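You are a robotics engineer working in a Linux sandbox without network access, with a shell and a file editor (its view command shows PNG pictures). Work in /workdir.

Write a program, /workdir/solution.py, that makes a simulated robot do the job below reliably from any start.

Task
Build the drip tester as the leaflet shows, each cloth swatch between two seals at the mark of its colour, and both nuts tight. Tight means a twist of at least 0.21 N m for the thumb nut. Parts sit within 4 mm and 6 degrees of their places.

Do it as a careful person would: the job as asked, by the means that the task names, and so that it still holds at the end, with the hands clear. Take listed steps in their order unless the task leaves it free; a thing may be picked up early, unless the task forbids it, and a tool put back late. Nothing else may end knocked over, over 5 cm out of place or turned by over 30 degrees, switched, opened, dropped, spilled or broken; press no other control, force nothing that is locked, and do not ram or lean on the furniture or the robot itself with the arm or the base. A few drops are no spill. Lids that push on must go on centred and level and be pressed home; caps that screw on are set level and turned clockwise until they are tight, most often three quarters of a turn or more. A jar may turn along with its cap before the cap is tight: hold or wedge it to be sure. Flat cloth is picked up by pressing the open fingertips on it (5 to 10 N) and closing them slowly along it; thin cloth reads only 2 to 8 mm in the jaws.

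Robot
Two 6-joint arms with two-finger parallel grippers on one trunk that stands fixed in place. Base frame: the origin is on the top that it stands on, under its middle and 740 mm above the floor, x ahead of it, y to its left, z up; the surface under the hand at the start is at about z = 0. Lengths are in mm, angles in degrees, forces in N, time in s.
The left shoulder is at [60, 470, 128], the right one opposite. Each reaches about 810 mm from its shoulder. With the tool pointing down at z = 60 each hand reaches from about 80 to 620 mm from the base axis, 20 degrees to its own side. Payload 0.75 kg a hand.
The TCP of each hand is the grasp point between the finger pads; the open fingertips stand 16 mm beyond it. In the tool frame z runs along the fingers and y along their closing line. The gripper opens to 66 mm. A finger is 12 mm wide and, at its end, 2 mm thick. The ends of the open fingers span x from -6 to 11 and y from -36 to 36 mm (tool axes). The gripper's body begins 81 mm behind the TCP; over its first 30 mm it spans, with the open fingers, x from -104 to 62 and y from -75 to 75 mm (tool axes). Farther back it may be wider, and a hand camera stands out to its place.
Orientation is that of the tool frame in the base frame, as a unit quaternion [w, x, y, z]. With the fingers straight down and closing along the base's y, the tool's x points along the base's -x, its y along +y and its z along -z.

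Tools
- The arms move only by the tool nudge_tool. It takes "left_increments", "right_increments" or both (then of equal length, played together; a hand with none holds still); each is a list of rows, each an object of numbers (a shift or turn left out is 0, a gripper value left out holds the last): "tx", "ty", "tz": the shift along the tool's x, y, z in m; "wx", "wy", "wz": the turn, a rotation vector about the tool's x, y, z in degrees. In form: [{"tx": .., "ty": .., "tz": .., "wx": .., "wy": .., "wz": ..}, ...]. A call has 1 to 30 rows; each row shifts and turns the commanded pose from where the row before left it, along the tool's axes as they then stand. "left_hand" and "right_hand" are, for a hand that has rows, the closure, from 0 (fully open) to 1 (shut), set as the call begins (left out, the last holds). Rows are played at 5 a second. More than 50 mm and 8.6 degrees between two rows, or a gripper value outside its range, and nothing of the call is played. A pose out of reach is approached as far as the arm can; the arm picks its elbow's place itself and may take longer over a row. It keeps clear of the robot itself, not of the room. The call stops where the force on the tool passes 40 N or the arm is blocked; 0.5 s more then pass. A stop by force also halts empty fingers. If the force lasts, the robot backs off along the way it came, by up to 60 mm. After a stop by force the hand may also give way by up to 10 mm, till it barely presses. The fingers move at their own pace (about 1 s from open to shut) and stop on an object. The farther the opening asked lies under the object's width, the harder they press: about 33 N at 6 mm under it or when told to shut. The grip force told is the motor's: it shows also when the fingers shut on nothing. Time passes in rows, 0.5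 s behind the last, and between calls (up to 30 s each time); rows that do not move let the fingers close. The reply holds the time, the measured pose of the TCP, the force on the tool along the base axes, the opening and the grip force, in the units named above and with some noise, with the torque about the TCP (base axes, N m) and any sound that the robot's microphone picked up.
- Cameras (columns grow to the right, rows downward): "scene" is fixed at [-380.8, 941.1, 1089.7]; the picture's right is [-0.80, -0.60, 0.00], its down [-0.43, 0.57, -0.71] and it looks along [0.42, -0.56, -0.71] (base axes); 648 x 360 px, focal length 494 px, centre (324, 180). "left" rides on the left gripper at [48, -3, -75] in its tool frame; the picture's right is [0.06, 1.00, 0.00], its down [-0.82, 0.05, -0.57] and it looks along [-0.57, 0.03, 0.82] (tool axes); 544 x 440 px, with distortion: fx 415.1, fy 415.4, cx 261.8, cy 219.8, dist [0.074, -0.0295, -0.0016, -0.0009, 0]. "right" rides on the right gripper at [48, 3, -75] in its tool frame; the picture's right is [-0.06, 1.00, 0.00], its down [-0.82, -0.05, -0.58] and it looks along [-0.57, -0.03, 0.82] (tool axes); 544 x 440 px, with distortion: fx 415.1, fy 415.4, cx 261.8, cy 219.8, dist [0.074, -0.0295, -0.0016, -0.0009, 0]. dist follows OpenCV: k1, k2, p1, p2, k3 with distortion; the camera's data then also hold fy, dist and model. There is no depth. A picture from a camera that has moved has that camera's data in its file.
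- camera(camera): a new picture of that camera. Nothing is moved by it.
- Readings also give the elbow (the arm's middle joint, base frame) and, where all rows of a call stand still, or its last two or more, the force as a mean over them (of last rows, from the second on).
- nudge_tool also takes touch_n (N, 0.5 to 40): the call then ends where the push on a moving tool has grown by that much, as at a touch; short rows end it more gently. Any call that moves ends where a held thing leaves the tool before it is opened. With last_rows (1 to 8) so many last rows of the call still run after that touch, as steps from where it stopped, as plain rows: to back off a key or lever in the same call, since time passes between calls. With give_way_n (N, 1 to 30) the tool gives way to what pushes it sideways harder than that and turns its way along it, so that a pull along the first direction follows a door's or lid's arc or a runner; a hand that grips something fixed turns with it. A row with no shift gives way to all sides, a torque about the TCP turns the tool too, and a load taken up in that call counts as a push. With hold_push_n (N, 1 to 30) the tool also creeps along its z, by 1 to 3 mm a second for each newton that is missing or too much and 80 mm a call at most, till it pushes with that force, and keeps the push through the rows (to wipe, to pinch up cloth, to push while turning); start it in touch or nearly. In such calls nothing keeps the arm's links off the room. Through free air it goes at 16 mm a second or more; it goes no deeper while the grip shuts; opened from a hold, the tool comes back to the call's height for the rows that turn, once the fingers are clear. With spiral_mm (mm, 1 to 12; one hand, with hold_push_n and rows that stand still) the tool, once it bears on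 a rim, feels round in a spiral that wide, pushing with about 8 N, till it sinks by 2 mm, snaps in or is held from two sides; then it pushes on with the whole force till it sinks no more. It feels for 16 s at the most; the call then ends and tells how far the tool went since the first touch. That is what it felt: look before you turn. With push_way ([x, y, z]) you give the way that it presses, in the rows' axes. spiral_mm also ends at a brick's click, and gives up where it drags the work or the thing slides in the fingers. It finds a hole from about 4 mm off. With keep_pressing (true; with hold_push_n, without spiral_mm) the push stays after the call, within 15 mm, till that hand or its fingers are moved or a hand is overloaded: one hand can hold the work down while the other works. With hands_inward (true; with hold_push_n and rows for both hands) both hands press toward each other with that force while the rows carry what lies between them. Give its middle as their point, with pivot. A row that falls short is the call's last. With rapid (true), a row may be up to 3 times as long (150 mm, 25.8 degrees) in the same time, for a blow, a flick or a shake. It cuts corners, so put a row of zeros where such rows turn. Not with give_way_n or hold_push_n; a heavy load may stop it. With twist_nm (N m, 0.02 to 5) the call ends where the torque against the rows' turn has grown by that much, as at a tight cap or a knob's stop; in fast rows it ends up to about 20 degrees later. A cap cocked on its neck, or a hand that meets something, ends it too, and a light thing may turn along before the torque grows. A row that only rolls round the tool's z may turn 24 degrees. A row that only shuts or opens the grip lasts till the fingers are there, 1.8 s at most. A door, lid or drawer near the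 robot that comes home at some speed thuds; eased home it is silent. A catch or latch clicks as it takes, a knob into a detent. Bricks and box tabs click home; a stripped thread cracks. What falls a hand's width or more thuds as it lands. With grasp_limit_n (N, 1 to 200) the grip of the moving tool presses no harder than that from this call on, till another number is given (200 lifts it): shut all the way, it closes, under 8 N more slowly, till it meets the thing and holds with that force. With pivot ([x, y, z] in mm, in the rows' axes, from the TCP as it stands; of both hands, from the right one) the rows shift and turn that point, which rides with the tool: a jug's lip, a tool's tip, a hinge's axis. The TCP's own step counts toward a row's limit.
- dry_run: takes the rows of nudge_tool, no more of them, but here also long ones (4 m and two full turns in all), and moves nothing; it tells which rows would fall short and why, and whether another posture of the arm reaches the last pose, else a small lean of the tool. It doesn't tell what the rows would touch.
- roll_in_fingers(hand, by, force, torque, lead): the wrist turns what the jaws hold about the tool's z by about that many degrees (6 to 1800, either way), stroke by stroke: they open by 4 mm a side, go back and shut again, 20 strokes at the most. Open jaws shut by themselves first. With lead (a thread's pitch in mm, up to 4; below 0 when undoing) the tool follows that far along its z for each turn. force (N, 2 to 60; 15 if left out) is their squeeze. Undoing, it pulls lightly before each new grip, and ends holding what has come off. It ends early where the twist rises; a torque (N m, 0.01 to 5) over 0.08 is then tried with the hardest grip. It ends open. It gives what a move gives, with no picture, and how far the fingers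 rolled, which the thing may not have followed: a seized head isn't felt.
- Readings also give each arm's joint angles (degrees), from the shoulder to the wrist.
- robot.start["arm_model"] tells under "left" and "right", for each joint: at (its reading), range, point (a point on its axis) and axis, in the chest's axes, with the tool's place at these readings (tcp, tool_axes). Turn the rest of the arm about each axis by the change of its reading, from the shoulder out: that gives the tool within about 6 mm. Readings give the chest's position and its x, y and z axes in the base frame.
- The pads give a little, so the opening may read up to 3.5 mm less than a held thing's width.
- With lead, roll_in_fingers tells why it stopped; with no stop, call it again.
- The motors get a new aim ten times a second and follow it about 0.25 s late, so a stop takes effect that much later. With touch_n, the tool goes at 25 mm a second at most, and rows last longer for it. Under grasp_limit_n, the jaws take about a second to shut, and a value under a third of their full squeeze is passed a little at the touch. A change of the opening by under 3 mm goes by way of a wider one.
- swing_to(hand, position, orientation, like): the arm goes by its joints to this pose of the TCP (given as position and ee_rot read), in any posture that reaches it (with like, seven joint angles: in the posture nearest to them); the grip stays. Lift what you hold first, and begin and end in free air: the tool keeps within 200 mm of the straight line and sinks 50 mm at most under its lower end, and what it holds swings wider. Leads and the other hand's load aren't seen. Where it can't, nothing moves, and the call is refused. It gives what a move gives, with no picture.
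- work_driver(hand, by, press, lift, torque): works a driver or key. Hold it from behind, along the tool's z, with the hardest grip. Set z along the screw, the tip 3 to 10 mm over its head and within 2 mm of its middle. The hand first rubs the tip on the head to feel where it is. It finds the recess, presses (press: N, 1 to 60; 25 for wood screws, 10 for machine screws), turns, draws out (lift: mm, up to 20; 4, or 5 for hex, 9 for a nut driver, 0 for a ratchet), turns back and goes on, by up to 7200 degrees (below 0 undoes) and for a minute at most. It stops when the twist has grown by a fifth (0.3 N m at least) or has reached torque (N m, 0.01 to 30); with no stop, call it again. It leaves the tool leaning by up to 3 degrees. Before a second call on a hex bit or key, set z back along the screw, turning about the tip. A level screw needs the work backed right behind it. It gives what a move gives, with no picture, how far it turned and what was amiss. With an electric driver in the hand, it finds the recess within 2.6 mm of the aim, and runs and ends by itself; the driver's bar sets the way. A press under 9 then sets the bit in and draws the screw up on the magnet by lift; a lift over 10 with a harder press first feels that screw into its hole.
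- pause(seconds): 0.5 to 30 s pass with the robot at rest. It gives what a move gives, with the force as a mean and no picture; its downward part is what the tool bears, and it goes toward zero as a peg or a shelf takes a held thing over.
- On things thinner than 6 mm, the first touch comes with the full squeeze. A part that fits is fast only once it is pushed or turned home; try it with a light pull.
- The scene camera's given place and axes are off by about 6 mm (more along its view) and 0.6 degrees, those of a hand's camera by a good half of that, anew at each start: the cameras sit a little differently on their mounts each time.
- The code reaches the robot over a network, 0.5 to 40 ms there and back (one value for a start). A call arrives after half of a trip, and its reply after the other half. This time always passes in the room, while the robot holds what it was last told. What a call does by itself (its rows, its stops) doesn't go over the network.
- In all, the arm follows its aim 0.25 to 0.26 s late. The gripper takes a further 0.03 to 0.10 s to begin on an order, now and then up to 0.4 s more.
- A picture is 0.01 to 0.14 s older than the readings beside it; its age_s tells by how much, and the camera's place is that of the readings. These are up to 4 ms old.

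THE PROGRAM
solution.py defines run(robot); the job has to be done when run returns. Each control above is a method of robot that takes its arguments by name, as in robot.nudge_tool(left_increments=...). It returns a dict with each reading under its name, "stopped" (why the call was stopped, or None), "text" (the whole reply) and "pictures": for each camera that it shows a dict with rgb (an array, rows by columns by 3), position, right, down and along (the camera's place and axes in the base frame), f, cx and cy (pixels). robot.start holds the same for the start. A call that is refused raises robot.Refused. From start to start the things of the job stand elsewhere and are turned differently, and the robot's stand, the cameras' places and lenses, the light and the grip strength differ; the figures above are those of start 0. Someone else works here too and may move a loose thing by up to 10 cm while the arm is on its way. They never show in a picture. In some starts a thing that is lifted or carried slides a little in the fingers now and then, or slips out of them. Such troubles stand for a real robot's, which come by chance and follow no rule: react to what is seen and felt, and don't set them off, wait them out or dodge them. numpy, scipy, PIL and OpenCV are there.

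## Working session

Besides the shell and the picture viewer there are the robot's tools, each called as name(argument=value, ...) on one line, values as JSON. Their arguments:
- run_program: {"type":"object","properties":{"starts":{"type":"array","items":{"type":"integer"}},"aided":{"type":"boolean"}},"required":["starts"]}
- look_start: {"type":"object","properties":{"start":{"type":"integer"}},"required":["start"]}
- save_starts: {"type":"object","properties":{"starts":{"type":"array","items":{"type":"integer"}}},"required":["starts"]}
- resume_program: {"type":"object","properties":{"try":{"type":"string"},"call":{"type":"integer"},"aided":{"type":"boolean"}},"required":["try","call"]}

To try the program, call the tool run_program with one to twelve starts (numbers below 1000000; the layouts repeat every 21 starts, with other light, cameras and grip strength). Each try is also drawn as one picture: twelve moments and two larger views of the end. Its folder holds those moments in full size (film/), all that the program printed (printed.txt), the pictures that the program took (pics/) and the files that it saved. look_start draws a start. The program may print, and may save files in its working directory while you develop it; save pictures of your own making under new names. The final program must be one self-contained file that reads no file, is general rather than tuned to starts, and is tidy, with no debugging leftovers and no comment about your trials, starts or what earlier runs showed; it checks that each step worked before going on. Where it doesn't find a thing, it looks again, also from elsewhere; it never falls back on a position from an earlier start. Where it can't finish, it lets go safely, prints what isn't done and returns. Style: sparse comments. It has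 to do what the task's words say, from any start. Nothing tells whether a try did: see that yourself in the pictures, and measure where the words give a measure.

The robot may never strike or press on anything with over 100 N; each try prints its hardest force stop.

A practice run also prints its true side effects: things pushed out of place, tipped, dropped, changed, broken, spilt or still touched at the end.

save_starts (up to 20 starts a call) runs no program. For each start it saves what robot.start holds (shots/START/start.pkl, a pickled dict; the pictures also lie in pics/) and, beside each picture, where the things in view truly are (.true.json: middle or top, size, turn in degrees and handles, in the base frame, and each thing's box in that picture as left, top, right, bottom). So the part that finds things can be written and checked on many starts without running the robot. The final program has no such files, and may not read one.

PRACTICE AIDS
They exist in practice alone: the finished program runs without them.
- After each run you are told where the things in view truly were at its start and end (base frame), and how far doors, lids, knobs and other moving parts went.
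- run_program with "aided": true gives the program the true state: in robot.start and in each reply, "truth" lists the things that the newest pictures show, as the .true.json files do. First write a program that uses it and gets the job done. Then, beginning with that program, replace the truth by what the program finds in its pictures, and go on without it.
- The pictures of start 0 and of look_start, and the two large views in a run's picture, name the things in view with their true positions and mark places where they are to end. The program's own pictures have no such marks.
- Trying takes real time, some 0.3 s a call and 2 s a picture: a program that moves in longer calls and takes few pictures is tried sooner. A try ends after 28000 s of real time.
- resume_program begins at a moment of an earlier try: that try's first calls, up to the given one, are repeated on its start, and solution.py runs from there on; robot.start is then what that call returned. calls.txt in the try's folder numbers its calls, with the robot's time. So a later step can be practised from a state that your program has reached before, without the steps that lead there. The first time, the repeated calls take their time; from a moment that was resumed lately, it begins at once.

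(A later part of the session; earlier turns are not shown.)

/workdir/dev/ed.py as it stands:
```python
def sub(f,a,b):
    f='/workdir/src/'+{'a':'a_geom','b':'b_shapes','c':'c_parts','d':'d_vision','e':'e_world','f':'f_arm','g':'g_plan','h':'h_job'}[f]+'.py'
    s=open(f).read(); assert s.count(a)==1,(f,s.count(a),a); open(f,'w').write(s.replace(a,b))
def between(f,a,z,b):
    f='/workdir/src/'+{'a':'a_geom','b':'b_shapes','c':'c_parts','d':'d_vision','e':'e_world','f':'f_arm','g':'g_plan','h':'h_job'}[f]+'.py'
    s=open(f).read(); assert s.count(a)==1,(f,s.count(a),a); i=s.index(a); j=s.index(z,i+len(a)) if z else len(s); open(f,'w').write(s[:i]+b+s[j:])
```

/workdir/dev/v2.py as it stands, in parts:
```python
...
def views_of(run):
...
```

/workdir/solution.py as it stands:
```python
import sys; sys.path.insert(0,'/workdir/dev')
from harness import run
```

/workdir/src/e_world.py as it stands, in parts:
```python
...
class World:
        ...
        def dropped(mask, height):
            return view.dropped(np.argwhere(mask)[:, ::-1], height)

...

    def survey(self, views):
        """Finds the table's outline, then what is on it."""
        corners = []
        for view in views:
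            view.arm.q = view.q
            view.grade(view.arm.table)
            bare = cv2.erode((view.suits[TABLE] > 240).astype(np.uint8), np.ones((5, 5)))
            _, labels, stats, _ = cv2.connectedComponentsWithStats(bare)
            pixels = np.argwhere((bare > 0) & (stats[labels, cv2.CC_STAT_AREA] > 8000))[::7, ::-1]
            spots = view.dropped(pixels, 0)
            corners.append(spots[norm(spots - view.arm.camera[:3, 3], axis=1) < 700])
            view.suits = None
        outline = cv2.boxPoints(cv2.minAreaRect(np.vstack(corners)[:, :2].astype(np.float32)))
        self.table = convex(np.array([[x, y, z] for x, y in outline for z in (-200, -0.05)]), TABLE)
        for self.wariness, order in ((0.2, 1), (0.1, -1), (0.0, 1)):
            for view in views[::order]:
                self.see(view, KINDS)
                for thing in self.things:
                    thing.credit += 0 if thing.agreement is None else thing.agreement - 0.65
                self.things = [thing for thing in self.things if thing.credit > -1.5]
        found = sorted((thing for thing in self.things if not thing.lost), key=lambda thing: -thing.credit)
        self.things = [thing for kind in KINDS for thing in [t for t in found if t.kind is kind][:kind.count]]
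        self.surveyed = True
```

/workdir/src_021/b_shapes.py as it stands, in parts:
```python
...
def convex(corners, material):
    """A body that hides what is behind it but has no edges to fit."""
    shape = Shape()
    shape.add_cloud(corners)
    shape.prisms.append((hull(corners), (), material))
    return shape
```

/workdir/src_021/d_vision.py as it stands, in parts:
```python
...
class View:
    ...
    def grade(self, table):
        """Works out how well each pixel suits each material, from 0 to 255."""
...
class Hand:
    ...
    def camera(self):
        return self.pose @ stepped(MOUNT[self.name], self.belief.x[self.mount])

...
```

View /workdir/tmp/m.png

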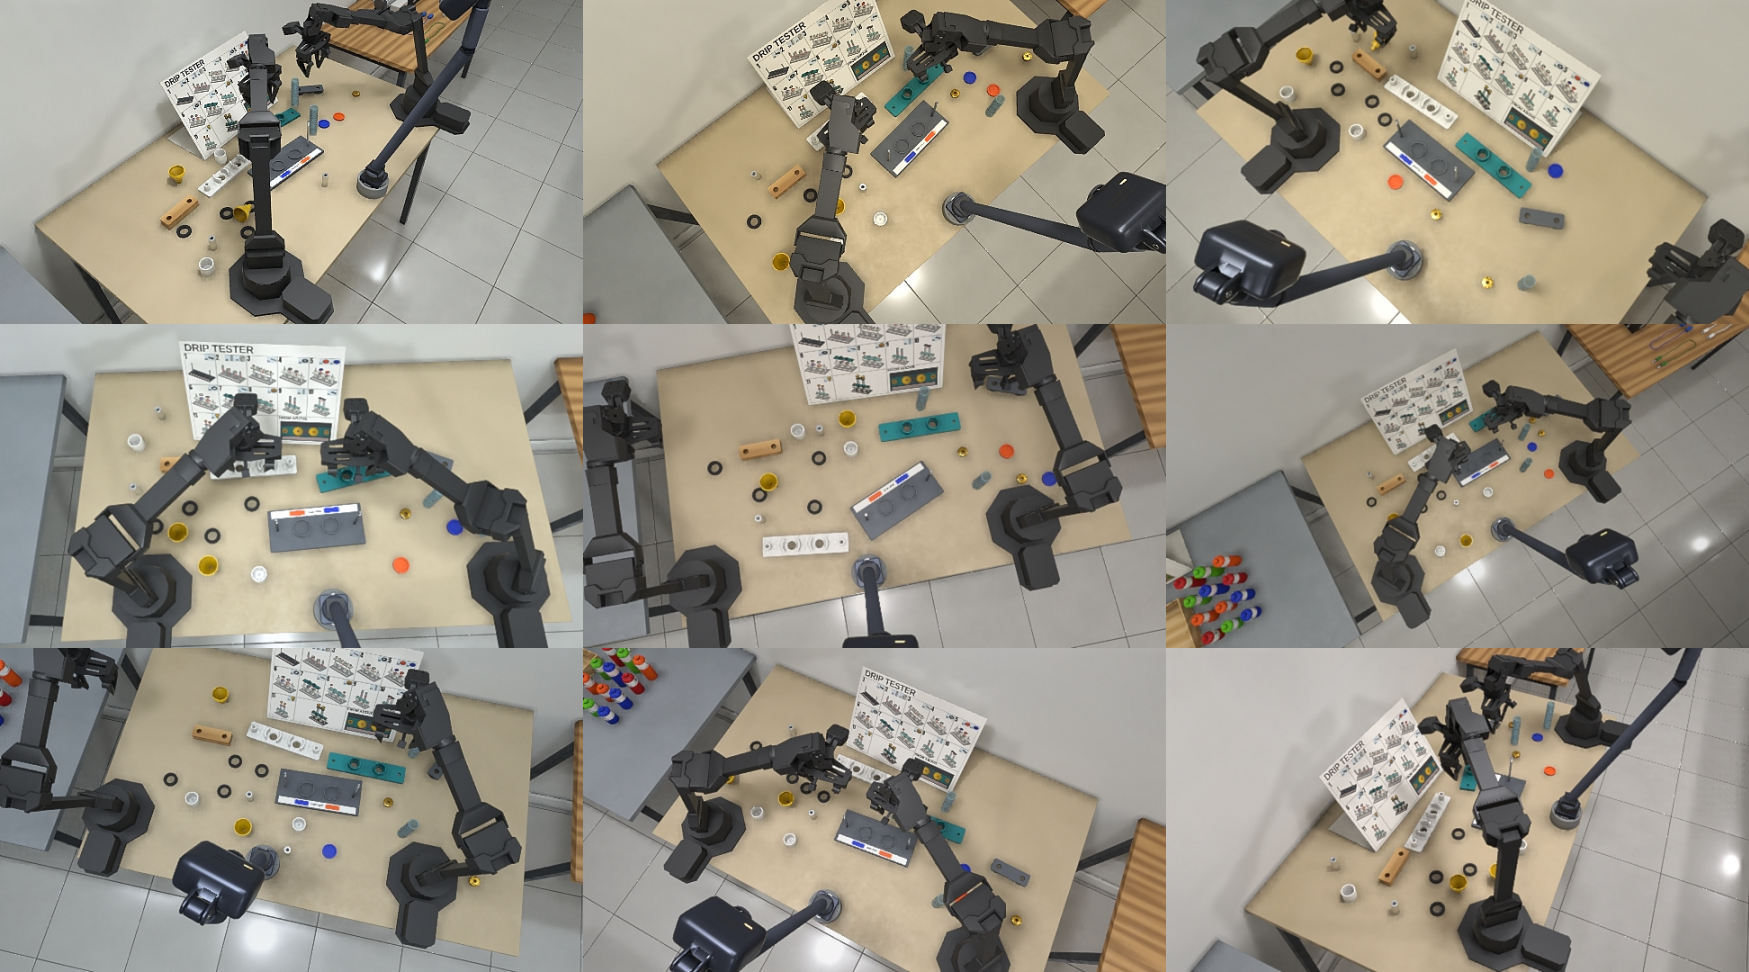

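```bash
cd /workdir/dev; export OMP_NUM_THREADS=1 OPENBLAS_NUM_THREADS=1; python - <<'E'
from ed import *
between('e','    def survey(self, views):','        for self.wariness','''    def outline_table(self, views):
        corners = []
        for view in views:
            view.arm.q = view.q
            view.grade(view.arm.table)
            bare = cv2.erode((view.suits[TABLE] > 240).astype(np.uint8), np.ones((5, 5)))
            _, labels, stats, _ = cv2.connectedComponentsWithStats(bare)
            pixels = np.argwhere((bare > 0) & (stats[labels, cv2.CC_STAT_AREA] > 8000))[::7, ::-1]
            spots = view.dropped(pixels, 0)
            corners.append(spots[norm(spots - view.arm.camera[:3, 3], axis=1) < 700])
            view.suits = None
        outline = cv2.boxPoints(cv2.minAreaRect(np.vstack(corners)[:, :2].astype(np.float32)))
        self.table = convex(np.array([[x, y, z] for x, y in outline for z in (-200, -0.05)]), TABLE)

    @property
    def wall(self):
        """The plane of the table's far edge."""
        return max(self.table.prisms[0][0], key=lambda plane: plane[0])[None]

    def survey(self, views):
        """Finds the table and what is on it; that also shows the arms' errors, and so the table's true outline."""
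        self.outline_table(views)
''')
sub('e','''        self.surveyed = True''','''        self.outline_table(views)
        self.surveyed = True''')
E
cat > w1.py <<'E'
from v2 import *
from replay import *
def one(run):
    cv2.setNumThreads(1)
    w,H,vs,truth,ok=views_of(run); w.outline_table(vs); at=lambda p:[round(-(p[3]+p[1]*y)/p[0]) for y in (-400,400)]; a=at(w.wall[0]); w.survey(vs); b=at(w.wall[0])
    c=w.table.cloud; c=c[c[:,2]>-1][:,:2].round().astype(int)
    far=[]
    for v in vs:
        v.arm.q=v.q; v.grade(v.arm.table); bare=cv2.erode((v.suits[TABLE]>240).astype(np.uint8),np.ones((5,5))); _,lab,st,_=cv2.connectedComponentsWithStats(bare)
        px=np.argwhere((bare>0)&(st[lab,4]>8000))[::7,::-1]; s=v.dropped(px,0); s=s[norm(s-v.arm.camera[:3,3],axis=1)<700]
        if len(s) and s[:,0].max()>660: far.append(s[s[:,0].argmax(),:2].round().astype(int).tolist())
    return '%s %s -> %s %s far %s'%(run,a,b,c.tolist(),far)
if __name__=='__main__':
    with mp.Pool(2) as p:
        for s in p.imap(one,sys.argv[1:]): print(s,flush=True)
E
python w1.py 21_78 21_79 21_80 21_81 21_82 21_83 21_84 21_85 21_86 21_87 21_88 21_89
```

```text
21_78 [753, 751] -> [742, 743] [[-59, -726], [-57, 601], [741, -727], [743, 599]] far [[742, 224], [743, 185], [743, 487], [738, -170], [740, -569], [737, -666], [662, -506]]
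21_79 [744, 768] -> [758, 753] [[-55, 647], [-46, -671], [751, 653], [760, -666]] far [[754, 141], [751, 130], [747, 455], [741, -560], [740, -603], [661, -385]]
21_80 [751, 771] -> [751, 743] [[-59, 752], [-46, -574], [740, 760], [753, -566]] far [[743, 229], [746, 167], [743, 436], [740, -226], [743, -518], [741, -547]]
21_81 [690, 696] -> [698, 696] [[-99, 552], [-96, -773], [695, 554], [699, -771]] far [[697, 15], [690, 220], [689, 484], [698, -505], [696, -721], [674, -430]]
21_82 [756, 758] -> [749, 749] [[-50, -573], [-49, 768], [749, -573], [750, 767]] far [[746, 262], [746, 543], [688, 392], [749, -115], [742, -160], [741, -502], [662, -520]]
21_83 [766, 750] -> [743, 750] [[-57, -773], [-46, 550], [740, -780], [751, 544]] far [[747, 80], [742, 493], [742, 478], [675, 423], [740, -309], [737, -550], [689, -412]]
21_84 [743, 784] -> [757, 745] [[-64, 752], [-43, -574], [739, 764], [760, -561]] far [[741, 265], [746, 231], [744, 438], [744, -234], [748, -507], [747, -552], [673, -409], [678, -458]]
21_85 [729, 755] -> [753, 740] [[-65, 753], [-45, -570], [735, 766], [755, -558]] far [[742, 312], [739, 475], [747, -215], [752, -514], [753, -546], [707, -379], [688, -434]]
21_86 [767, 761] -> [752, 741] [[-62, 649], [-44, -675], [738, 659], [756, -664]] far [[745, 156], [738, 416], [736, 610], [747, -394], [750, -573], [705, -385]]
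21_87 [757, 753] -> [745, 744] [[-53, -671], [-55, 647], [744, 648], [746, -670]] far [[738, 213], [741, 182], [739, 462], [743, -190], [745, -194], [744, -455]]
21_88 [754, 746] -> [749, 751] [[-50, -726], [-46, 599], [748, -728], [752, 597]] far [[750, 73], [748, 150], [748, 446], [660, 400], [681, 490], [740, -508], [738, -559]]
21_89 [774, 780] -> [753, 743] [[-65, 652], [-48, -676], [739, 663], [756, -666]] far [[739, 286], [742, 239], [741, 470], [750, -153], [747, -99], [747, -453], [679, -373]]
```

```bash
cd /workdir; wc -l src/*.py; cat dev/cfg.json; cat dev/ed.py; cat dev/build.py
```

```text
   172 src/a_geom.py
   163 src/b_shapes.py
   141 src/c_parts.py
   365 src/d_vision.py
   402 src/e_world.py
   184 src/f_arm.py
   269 src/g_plan.py
   576 src/h_job.py
  2272 total
{"limit": 3600, "troubles": 8, "groups": [{"drops": {"sleeve": 1, "cup": 1}, "each": 2, "stop": "white plate"}, {"drops": {"white plate": 1, "seal": 0.5, "teal plate": 1}, "stop": "nut"}, {"drops": {"nut": 1, "tube": 1}, "each": 2}, {"drops": {"yoke": 1, "funnel": 1}, "each": 2}]}def sub(f,a,b):
    f='/workdir/src/'+{'a':'a_geom','b':'b_shapes','c':'c_parts','d':'d_vision','e':'e_world','f':'f_arm','g':'g_plan','h':'h_job'}[f]+'.py'
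    s=open(f).read(); assert s.count(a)==1,(f,s.count(a),a); open(f,'w').write(s.replace(a,b))
def between(f,a,z,b):
    f='/workdir/src/'+{'a':'a_geom','b':'b_shapes','c':'c_parts','d':'d_vision','e':'e_world','f':'f_arm','g':'g_plan','h':'h_job'}[f]+'.py'
    s=open(f).read(); assert s.count(a)==1,(f,s.count(a),a); i=s.index(a); j=s.index(z,i+len(a)) if z else len(s); open(f,'w').write(s[:i]+b+s[j:])
import glob,re,sys
s=''.join(open(f).read() for f in sorted(glob.glob('/workdir/src/*.py')))
s=re.sub(r'(?m)^ *log\(.*\n','',s)
s=re.sub(r'\n+(# -{10,} )',r'\n\n\n\1',s)
open(sys.argv[1] if len(sys.argv)>1 else '/workdir/solution.py','w').write(s)
```

```bash
cd /workdir; cat src/a_geom.py src/b_shapes.py src/c_parts.py
```

```text
"""Builds the drip tester with two arms, guided by the hand cameras.

Lengths are in mm and angles in degrees; poses are 4x4 matrices in the base frame.
"""
import collections
import contextlib
import copy
import functools
import itertools
import types

import cv2
import numpy as np
from numpy.linalg import inv, norm
from scipy.linalg import block_diag
from scipy.spatial import ConvexHull
from scipy.spatial.transform import Rotation

# ---------------------------------------------------------------- geometry

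DEG = np.pi / 180
UP = np.array([0.0, 0.0, 1.0])


def rot_x(angle):
    c, s = np.cos(angle * DEG), np.sin(angle * DEG)
    return np.array([[1, 0, 0], [0, c, -s], [0, s, c]])


def rot_y(angle):
    c, s = np.cos(angle * DEG), np.sin(angle * DEG)
    return np.array([[c, 0, s], [0, 1, 0], [-s, 0, c]])


def rot_z(angle):
    c, s = np.cos(angle * DEG), np.sin(angle * DEG)
    return np.array([[c, -s, 0], [s, c, 0], [0, 0, 1]])


def frame(position=(0, 0, 0), rotation=np.eye(3)):
    pose = np.eye(4)
    pose[:3, :3], pose[:3, 3] = rotation, position
    return pose


def shifted(pose, by):
    return frame(pose[:3, 3] + by, pose[:3, :3])


def apply(pose, points):
    return np.asarray(points) @ pose[:3, :3].T + pose[:3, 3]


def rotvec(rotation):
    return Rotation.from_matrix(rotation).as_rotvec(degrees=True)


def from_rotvec(vector):
    return Rotation.from_rotvec(vector, degrees=True).as_matrix()


def heading(vector):
    return np.arctan2(vector[1], vector[0]) / DEG


def wrap(angle):
    return (angle + 180) % 360 - 180


def angle_between(a, b):
    return np.arctan2(norm(np.cross(a, b)), np.dot(a, b)) / DEG


def tipping(pose):
    return angle_between(pose[:3, 2], UP)


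def stepped(pose, step):
    """The pose shifted along and turned about its own axes."""
    return pose @ frame(step[:3], from_rotvec(step[3:]))


def step_between(a, b):
    relative = inv(a) @ b
    return np.r_[relative[:3, 3], rotvec(relative[:3, :3])]


def sphere(points):
    centre = (points.min(0) + points.max(0)) / 2
    return centre, norm(points - centre, axis=1).max()


def hull(points):
    return np.unique(ConvexHull(points).equations.round(6), axis=0)


def outside(planes, points):
    """How far each point lies outside a convex body, at the least."""
    return (planes[:, :3] @ points.T + planes[:, 3:]).max(0)


def twists(pose):
    """Columns: the motion (about the origin) that each entry of a step gives."""
    axes = pose[:3, :3]
    return np.block([[axes, np.cross(pose[:3, 3], axes.T).T * DEG], [np.zeros((3, 3)), axes * DEG]])


# -------------------------------------------------------------- kinematics

SIDE = {"left": -1, "right": 1}
SHOULDER = {"left": np.array([60.0, 470, 128]), "right": np.array([60.0, -470, 128])}
UPPER_ARM, FOREARM, HAND = np.array([60.0, 0, 300]), 300.0, 199.7
JOINT_MIN = np.array([-175.0, -104, 2, -175, -105, -175])
JOINT_MAX = np.array([175.0, 70, 178, 175, 126, 175])
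DOWN = np.diag([-1.0, 1, -1])


def chain(hand, q):
    """The tool's pose, the joints' axes and a point on each axis."""
    s = SIDE[hand]
    waist = rot_z(s * q[0])
    upper = waist @ rot_y(q[1])
    fore = upper @ rot_y(q[2])
    rolled = fore @ rot_z(s * q[3])
    tool = rolled @ rot_y(q[4]) @ rot_z(s * q[5])
    shoulder = SHOULDER[hand]
    elbow = shoulder + upper @ UPPER_ARM
    wrist = elbow + FOREARM * fore[:, 2]
    axes = np.array([s * UP, waist[:, 1], waist[:, 1], s * fore[:, 2], rolled[:, 1], s * tool[:, 2]])
    return frame(wrist + HAND * tool[:, 2], tool), axes, np.array([shoulder, shoulder, elbow, wrist, wrist, wrist])


def forward(hand, q):
    return chain(hand, q)[0]


def joint_twists(hand, q):
    _, axes, points = chain(hand, q)
    return np.vstack([np.cross(points, axes).T, axes.T]) * DEG


def gravity(hand, q):
    """The torque (N m) of the arm's own weight on each joint."""
    tool, axes, points = chain(hand, q)
    masses = np.array([(points[1] + points[2]) / 2, (points[2] + points[3]) / 2, apply(tool, [-10, 0, -110])])
    return np.array([axis @ np.cross(masses[first:] - point, -0.0085 * UP).sum(0)
                     for axis, point, first in zip(axes, points, (0, 0, 1, 2, 2, 2))])


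def inverse(hand, pose):
    """Joint angles with the elbow up, or None where the pose is out of reach."""
    wrist = pose[:3, 3] - HAND * pose[:3, 2] - SHOULDER[hand]
    upper, reach = norm(UPPER_ARM), norm(wrist)
    if not 60 < reach < upper + FOREARM - 1:
        return None
    crank = np.arctan2(UPPER_ARM[0], UPPER_ARM[2]) / DEG
    waist = heading(wrist)
    shoulder = (np.arccos(wrist[2] / reach)
                - np.arccos((upper**2 + reach**2 - FOREARM**2) / (2 * upper * reach))) / DEG - crank
    elbow = 180 + crank - np.arccos((upper**2 + FOREARM**2 - reach**2) / (2 * upper * FOREARM)) / DEG
    w = (rot_z(waist) @ rot_y(shoulder + elbow)).T @ pose[:3, :3]
    s = SIDE[hand]
    q = np.array([s * waist, shoulder, elbow, s * heading(w[:, 2]),
                  np.arccos(np.clip(w[2, 2], -1, 1)) / DEG, s * heading([-w[2, 0], w[2, 1]])])
    return q if np.all(q > JOINT_MIN) and np.all(q < JOINT_MAX) else None


def tool_pose(position, yaw, tilt=0):
    """The fingers point down, tilted toward the heading `yaw`; the camera rides behind."""
    return frame(position, rot_z(yaw) @ rot_y(-tilt) @ DOWN)


# ------------------------------------------------------------------ shapes

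(TABLE, WHITE, BLACK, GREY, TEAL, ORANGE, BLUE, YELLOW, BRASS, GLASS, WOOD, STEEL,
 MIRROR, BORE, VAGUE, BACKDROP) = range(16)


def line(a, b, spacing):
    """Points along a line, and its direction."""
    a, b = np.asarray(a, float), np.asarray(b, float)
    count = max(1, round(norm(b - a) / spacing))
    return a + np.outer((np.arange(count) + 0.5) / count, b - a), np.tile((b - a) / norm(b - a), (count, 1))


def circle(x, y, radius, z, arc=0.0):
    t = np.linspace(0, 2 * np.pi, 16 + 4 * int(radius / 3), endpoint=False) + 0.01
    t = t[np.abs(np.cos(t)) >= arc]
    return np.c_[x + radius * np.cos(t), y + radius * np.sin(t), z + 0 * t], np.c_[-np.sin(t), np.cos(t), 0 * t]


class Shape:
    """Surfaces to cast rays at, samples of their edges, and a cloud of points to keep clear of.

    A glossy shape shows its own colour, `gloss`, on the faces that look up, and mirrors the table on the others.
    """

    def __init__(self, gloss=None):
        self.cones, self.discs, self.prisms, self.gloss = np.zeros((0, 8)), np.zeros((0, 7)), [], gloss
        self.points, self.tangents = np.zeros((0, 3)), np.zeros((0, 3))
        self.cloud, self.centre, self.radius = np.zeros((0, 3)), np.zeros(3), 0.0

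    def add_edge(self, points, tangents):
        self.points = np.vstack([self.points, points])
        self.tangents = np.vstack([self.tangents, tangents])
        self.add_cloud(points)

    def add_cloud(self, points):
        cloud = np.vstack([self.cloud, points])
        self.cloud = cloud[np.unique((cloud / 3).round(), axis=0, return_index=True)[1]]
        self.centre, self.radius = sphere(cloud)

    def lathe(self, profile, x=0.0, y=0.0, arc=0.0):
        """Rows of the profile: radius, height, material of the face up to the next row.

        With `arc`, only the sectors where |cos| of the azimuth exceeds it are there.
        """
        for (r0, z0, material), (r1, z1, _) in zip(profile, profile[1:]):
            if z0 == z1:
                self.discs = np.vstack([self.discs, [x, y, min(r0, r1), max(r0, r1), z0, arc, material]])
            else:
                self.cones = np.vstack([self.cones, [x, y, r0, z0, (r1 - r0) / (z1 - z0), z1, arc, material]])
                for radius, z in np.linspace((r0, z0), (r1, z1), int(abs(z1 - z0) / 12) + 2)[1:-1]:
                    self.add_cloud(circle(x, y, radius, z, arc)[0])
        for radius, z in dict.fromkeys(row[:2] for row in profile if row[0] > 0):
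            self.add_edge(*circle(x, y, radius, z, arc))
        return self

    def prism(self, lower, upper, material, holes=(), spacing=4.0, side=None):
        """The convex body between two loops; holes (x, y, radius) go through along z."""
        height = upper[0][2] - lower[0][2]
        for loop in (lower, upper) if height > 1 else (upper,):
            for a, b in zip(loop, np.roll(loop, 1, 0)):
                self.add_edge(*line(a, b, spacing))
        for loop in np.linspace(lower, upper, int(height / 20) + 2)[1:-1]:
            self.add_cloud(np.vstack([line(a, b, 20)[0] for a, b in zip(loop, np.roll(loop, 1, 0))]))
        if height > 20:
            for a, b in zip(lower, upper):
                self.add_edge(*line(a, b, spacing))
        self.prisms.append((hull(np.vstack([lower, upper])), holes, material if side is None else side))
        if side is not None:
            self.prisms.append((hull(np.vstack([upper, upper + 0.02 * UP])), holes, material))
        for x, y, radius in holes:
            self.lathe([(radius, upper[0][2], material), (radius, lower[0][2], material)], x, y)
        return self

    def slab(self, size, z0, z1, material, corner=0.0, holes=(), x=0.0, y=0.0, side=None):
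        t = np.arange(3) * 45 if corner else np.zeros(1)
        loop = np.array([(rot_z(90 * k) @ [corner * np.cos(a * DEG), corner * np.sin(a * DEG), 0])
                         + [x + sx * (size[0] / 2 - corner), y + sy * (size[1] / 2 - corner), 0]
                         for k, (sx, sy) in enumerate([(1, 1), (-1, 1), (-1, -1), (1, -1)]) for a in t])
        return self.prism(loop + z0 * UP, loop + z1 * UP, material, holes, side=side)

    def edges(self, eye):
        """The fixed edge samples and those of the round faces' outlines as seen from `eye`."""
        points, tangents = [self.points], [self.tangents]
        for x, y, r0, z0, slope, z1, arc, _ in self.cones:
            cosine = (r0 + slope * (eye[2] - z0)) / (np.hypot(eye[0] - x, eye[1] - y) + 1e-9)
            if abs(cosine) < 1 and not arc and abs(z1 - z0) > 3:
                count = int(abs(z1 - z0) / 4) + 1
                rise = (np.arange(count) + 0.5) / count * (z1 - z0)
                for sign in (-1, 1):
                    t = np.arctan2(eye[1] - y, eye[0] - x) + sign * np.arccos(cosine)
                    way = np.array([slope * np.cos(t), slope * np.sin(t), 1])
                    points.append([x + r0 * np.cos(t), y + r0 * np.sin(t), z0] + np.outer(rise, way))
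                    tangents.append(np.tile(way / norm(way), (count, 1)))
        return np.vstack(points), np.vstack(tangents)

    def cast(self, eye, rays):
        """Range and material of what each ray meets first."""
        dx, dy, dz = (rays[:, k:k + 1] for k in range(3))
        ranges, materials = [], []
        with np.errstate(all="ignore"):
            if len(self.cones):
                x, y, r0, z0, slope, z1, arc, material = self.cones.T
                ox, oy, level = eye[0] - x, eye[1] - y, r0 + slope * (eye[2] - z0)
                a = dx**2 + dy**2 - (slope * dz)**2
                b = ox * dx + oy * dy - level * slope * dz
                root = np.sqrt(b**2 - a * (ox**2 + oy**2 - level**2))
                for t in ((-b - root) / a, (-b + root) / a):
                    z = eye[2] + t * dz
                    hit = (t > 0) & ((z - z0) * (z - z1) <= 0) & (np.abs(ox + t * dx) >= arc * r0)
                    ranges.append(np.where(hit, t, np.inf))
                    materials.append(material)
            if len(self.discs):
                x, y, r0, r1, z, arc, material = self.discs.T
                t = (z - eye[2]) / dz
                px = eye[0] - x + t * dx
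                r = np.hypot(px, eye[1] - y + t * dy)
                ranges.append(np.where((t > 0) & (r >= r0) & (r <= r1) & (np.abs(px) >= arc * r), t, np.inf))
                materials.append(material)
            for planes, holes, material in self.prisms:
                rate = rays @ planes[:, :3].T + 1e-12
                t = -(planes[:, :3] @ eye + planes[:, 3]) / rate
                enter = np.where(rate < 0, t, -np.inf).max(1)
                hit = (enter > 0) & (enter < np.where(rate > 0, t, np.inf).min(1))
                for x, y, radius in holes:
                    hit &= np.hypot(eye[0] - x + enter * rays[:, 0], eye[1] - y + enter * rays[:, 1]) > radius
                ranges.append(np.where(hit, enter, np.inf)[:, None])
                materials.append([material])
        ranges = np.hstack(ranges)
        first = ranges.argmin(1)
        return ranges[np.arange(len(rays)), first], np.concatenate(materials).astype(int)[first]


def pipe(outer, inner, z0, z1, material):
    return [(r, z, material) for r, z in [(inner, z0), (outer, z0), (outer, z1), (inner, z1), (inner, z0)]]


def solid(material, *profile):
    return [(r, z, material) for r, z in profile]


def cast(scene, eye, rays):
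    """Range, material and index of what each ray meets first among the (shape, pose) pairs."""
    ranges, materials, owners = np.full(len(rays), np.inf), np.full(len(rays), BACKDROP), np.full(len(rays), -1)
    for index, (shape, pose) in enumerate(scene):
        local_eye, local_rays = (eye - pose[:3, 3]) @ pose[:3, :3], rays @ pose[:3, :3]
        centre = shape.centre - local_eye
        near = np.flatnonzero(centre @ centre - np.maximum(local_rays @ centre, 0)**2 < (shape.radius + 3)**2)
        if len(near):
            found, material = shape.cast(local_eye, local_rays[near])
            if shape.gloss and abs(pose[2, 2]) < 0.6:
                material = np.select([material == MIRROR, material == shape.gloss], [shape.gloss, MIRROR], material)
            first = found < ranges[near]
            ranges[near[first]], materials[near[first]], owners[near[first]] = found[first], material[first], index
    return ranges, materials, owners


def convex(corners, material):
    """A body that hides what is behind it but has no edges to fit."""
    shape = Shape()
    shape.add_cloud(corners)
    shape.prisms.append((hull(corners), (), material))
    return shape

# ------------------------------------------------------------------- parts

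ENDS = (-1, 1)
OPEN = 65.9
ROD, STATION, FLOOR, ROD_TOP = 106.6, 40.0, 13.4, 127.0


def base_shape():
    shape = Shape().slab((260, 116), 0, FLOOR, GREY, 2, side=MIRROR)
    shape.slab((241.6, 20.5), FLOOR, FLOOR + 0.1, WHITE, y=-44.2)
    for end, colour in zip(ENDS, (BLUE, ORANGE)):
        shape.slab((42.4, 14.4), FLOOR, FLOOR + 0.2, colour, 2, x=end * 48.3, y=-44.3)
        shape.lathe(solid(MIRROR, (4, FLOOR), (4, ROD_TOP - 1), (3, ROD_TOP), (0, ROD_TOP)), end * ROD)
        shape.lathe(pipe(23.6, 22.1, FLOOR, FLOOR + 2.6, GREY), end * STATION)
    return shape


def pair(x, radius):
    return [(end * x, 0, radius) for end in ENDS]


def white_shape():
    shape = Shape().slab((248, 56), 0, 10, WHITE, 4, pair(STATION, 13.3) + pair(ROD, 5.7), side=MIRROR)
    for end in ENDS:
        shape.lathe(pipe(9.4, 5.7, 10, 34, WHITE), end * ROD)
        shape.lathe(pipe(27, 22.7, 10, 29.7, WHITE), end * STATION, arc=0.7)
    return shape


def teal_shape():
    shape = Shape().slab((248, 56), 0, 10, TEAL, 4, pair(STATION, 11.7) + pair(ROD, 5.6))
    for end in ENDS:
        shape.lathe(pipe(20, 16.3, 10, 28, TEAL), end * STATION)
    return shape


def yoke_shape():
    shape = Shape().slab((122, 42), 10.7, 17, GREY, 4, pair(STATION, 7.9))
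    for end in ENDS:
        shape.lathe(pipe(19.3, 16, 0, 10.7, GREY), end * STATION)
    return shape


def hoop_shape(colour):
    return Shape().lathe(solid(colour, (0, 4), (18, 4), (18, 0), (22, 0), (22, 8), (18, 8), (18, 4)))


def funnel_shape():
    return Shape().lathe(solid(YELLOW, (3, 0), (5.5, 0), (5.5, 13.5), (11.4, 13.5), (11.4, 21.5), (26, 48),
                               (26, 56), (23, 56), (23, 48), (4, 17.5), (3, 0)))


def cup_shape():
    return Shape(WHITE).lathe([(0, 0, WHITE), (20, 0, MIRROR)] + solid(WHITE, (20, 36), (17, 36), (17, 3), (0, 3)))


def nut_shape():
    return Shape().lathe(solid(BRASS, (4.7, 0), (8.6, 0), (8.6, 4.5), (15, 4.5), (15, 15.5), (4.7, 15.5), (4.7, 0)))


def sleeve_shape():
    return Shape(STEEL).lathe([(5, 0, STEEL), (10, 0, MIRROR), (10, 50, STEEL), (5, 50, BORE), (5, 0, BORE)])


def leaflet_shape():
    foot = np.array([[-210, 0, 0], [210, 0, 0], [210, 175, 0], [-210, 175, 0]])
    sheet = foot * [1, 0.02, 0]
    return Shape().prism(foot, foot + UP, WHITE, spacing=8).prism(sheet, sheet + [0, 142, 260], WHITE, spacing=8)


class Kind:
    """What is known of a sort of thing.

    The fingers close over `width` at the height `grip`, tilted by one of `tilts` (best first) when it is
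    built in. `rests` are the angles by which it may lie tipped over, and `holds` other places (a frame with
    y along the closing line, and the width there) by which to get it out of a tight spot.
    """

    def __init__(self, name, shape, colour, count=1, width=0, grip=0, tilts=(), rests=(), holds=()):
        self.name, self.shape, self.colour, self.count = name, shape, colour, count
        self.width, self.grip, self.tilts, self.rests = width, grip, tilts, rests
        self.round, self.holds = not shape.prisms, [(frame(grip * UP), width), *holds]
        self.low, self.high = shape.points.min(0), shape.points.max(0)
        self.height = self.high[2]
        self.planes = hull(shape.points)

    def middle(self, tipped):
        """The height of what shows most of its colour when it lies on the table."""
        share = 1 if self.colour == STEEL and not tipped else 0.55
        return apply(self.resting(tipped), share * self.height * UP)[2]

    def resting(self, tipped):
        """Its pose when it lies on the table, centred over the origin."""
        turned = frame(rotation=rot_y(tipped))
        return shifted(turned, -apply(turned, self.height / 2 * UP) * [1, 1, 0]
                       - apply(turned, self.shape.points)[:, 2].min() * UP)


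def off_centre(width, grip):
    return [(frame([end * x, 0, grip]), width) for x in (20, 40) for end in ENDS]


def by_ends(radius, height):
    return [(frame(height / 2 * UP, rot_x(90 * end)) @ frame(max(0, radius - 10) * UP), height) for end in ENDS]


def ring_kind(name, shape, colour, count):
    return Kind(name, shape, colour, count, 44, 6, (10, 0, 20, -10, 30), (90,), by_ends(22, 8))


BASE = Kind("base", base_shape(), GREY)
LEAFLET = Kind("leaflet", leaflet_shape(), WHITE)
BLOCK = Kind("wooden block", Shape().slab((122, 40), 0, 26, WOOD, 4, pair(STATION, 7.9)), WOOD)
LOWER = Kind("white plate", white_shape(), WHITE, 1, 56, 6, (10, 0, 20, 30, 40), (), off_centre(56, 6))
UPPER = Kind("teal plate", teal_shape(), TEAL, 1, 56, 6, (10, 0, 20, 30, 40), (), off_centre(56, 6))
YOKE = Kind("yoke", yoke_shape(), GREY, 1, 42, 14, (20, 10, 30, 0, 40, 50), (), off_centre(42, 14))
FUNNEL = Kind("funnel", funnel_shape(), YELLOW, 2, 52, 52, (20, 30, 10, 40, 50), (68, 180), [(frame(16 * UP), 22.8)])
TUBE = Kind("tube", Shape().lathe(pipe(15, 12.5, 0, 120, GLASS)), GLASS, 2, 30, 92, (0, 10, 20, -10, -20, 30, 40), (90,),
            [(frame(z * UP), 30) for z in (60, 110)])
CUP = Kind("cup", cup_shape(), WHITE, 2, 40, 26, (10, 0, 20, 30, -10, 40, -20), (90, 180), by_ends(20, 36))
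SEAL = ring_kind("seal", Shape().lathe(pipe(22, 13.5, 0, 8, BLACK)), BLACK, 4)
BLUE_HOOP = ring_kind("blue hoop", hoop_shape(BLUE), BLUE, 1)
ORANGE_HOOP = ring_kind("orange hoop", hoop_shape(ORANGE), ORANGE, 1)
NUT = Kind("nut", nut_shape(), BRASS, 2, 30, 9, (0,), (90, 180), by_ends(12, 15.5))
SLEEVE = Kind("sleeve", sleeve_shape(), STEEL, 2, 20, 36, (10, 0, 20, 30, -10, 40), (90,), by_ends(10, 50))
REVERSIBLE = (SLEEVE, TUBE)
# One end of these has edges that the other lacks; so large a share of them must show for it to be that end.
TWO_FACED = {CUP: 0.27, NUT: 0.7}
KINDS = (BASE, YOKE, LOWER, UPPER, LEAFLET, BLOCK, FUNNEL, TUBE, CUP, SEAL, BLUE_HOOP, ORANGE_HOOP, NUT, SLEEVE)

# --------------------------------------------------------- the robot's body

ARM_FOOT = Shape().lathe(solid(VAGUE, (105, 0), (105, 15), (75, 15), (65, 100), (50, 180), (0, 180)))
POLE = Shape().lathe(solid(VAGUE, (53, 0), (53, 48), (43, 50), (40, 95), (22, 105), (22, 600), (0, 600)))
FIXTURES = [(ARM_FOOT, frame(shoulder * [1, 1, 0])) for shoulder in SHOULDER.values()] + [(POLE, frame())]
FINGER_OUTLINE = np.array([[17, 19.8, -25], [8.88, 1.67, 16], [8.88, 0.07, 16], [-1.08, 0, 16], [-15.8, 4.07, -25]])
FINGER_ROOT = [[22, 30.7, -50], [-24.6, 6.5, -50], [24, 5, -50], [-20, 70, -50], [15, 70, -50]]
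FINGERS = {side: convex(np.vstack([FINGER_OUTLINE[1:4], FINGER_ROOT]) * [1, side, 1], VAGUE) for side in ENDS}
MOUNT = {hand: frame([48, 3 * s, -74.5], rot_z(3.45 * s) @ rot_y(-35.1) @ rot_z(90)) for hand, s in SIDE.items()}
```

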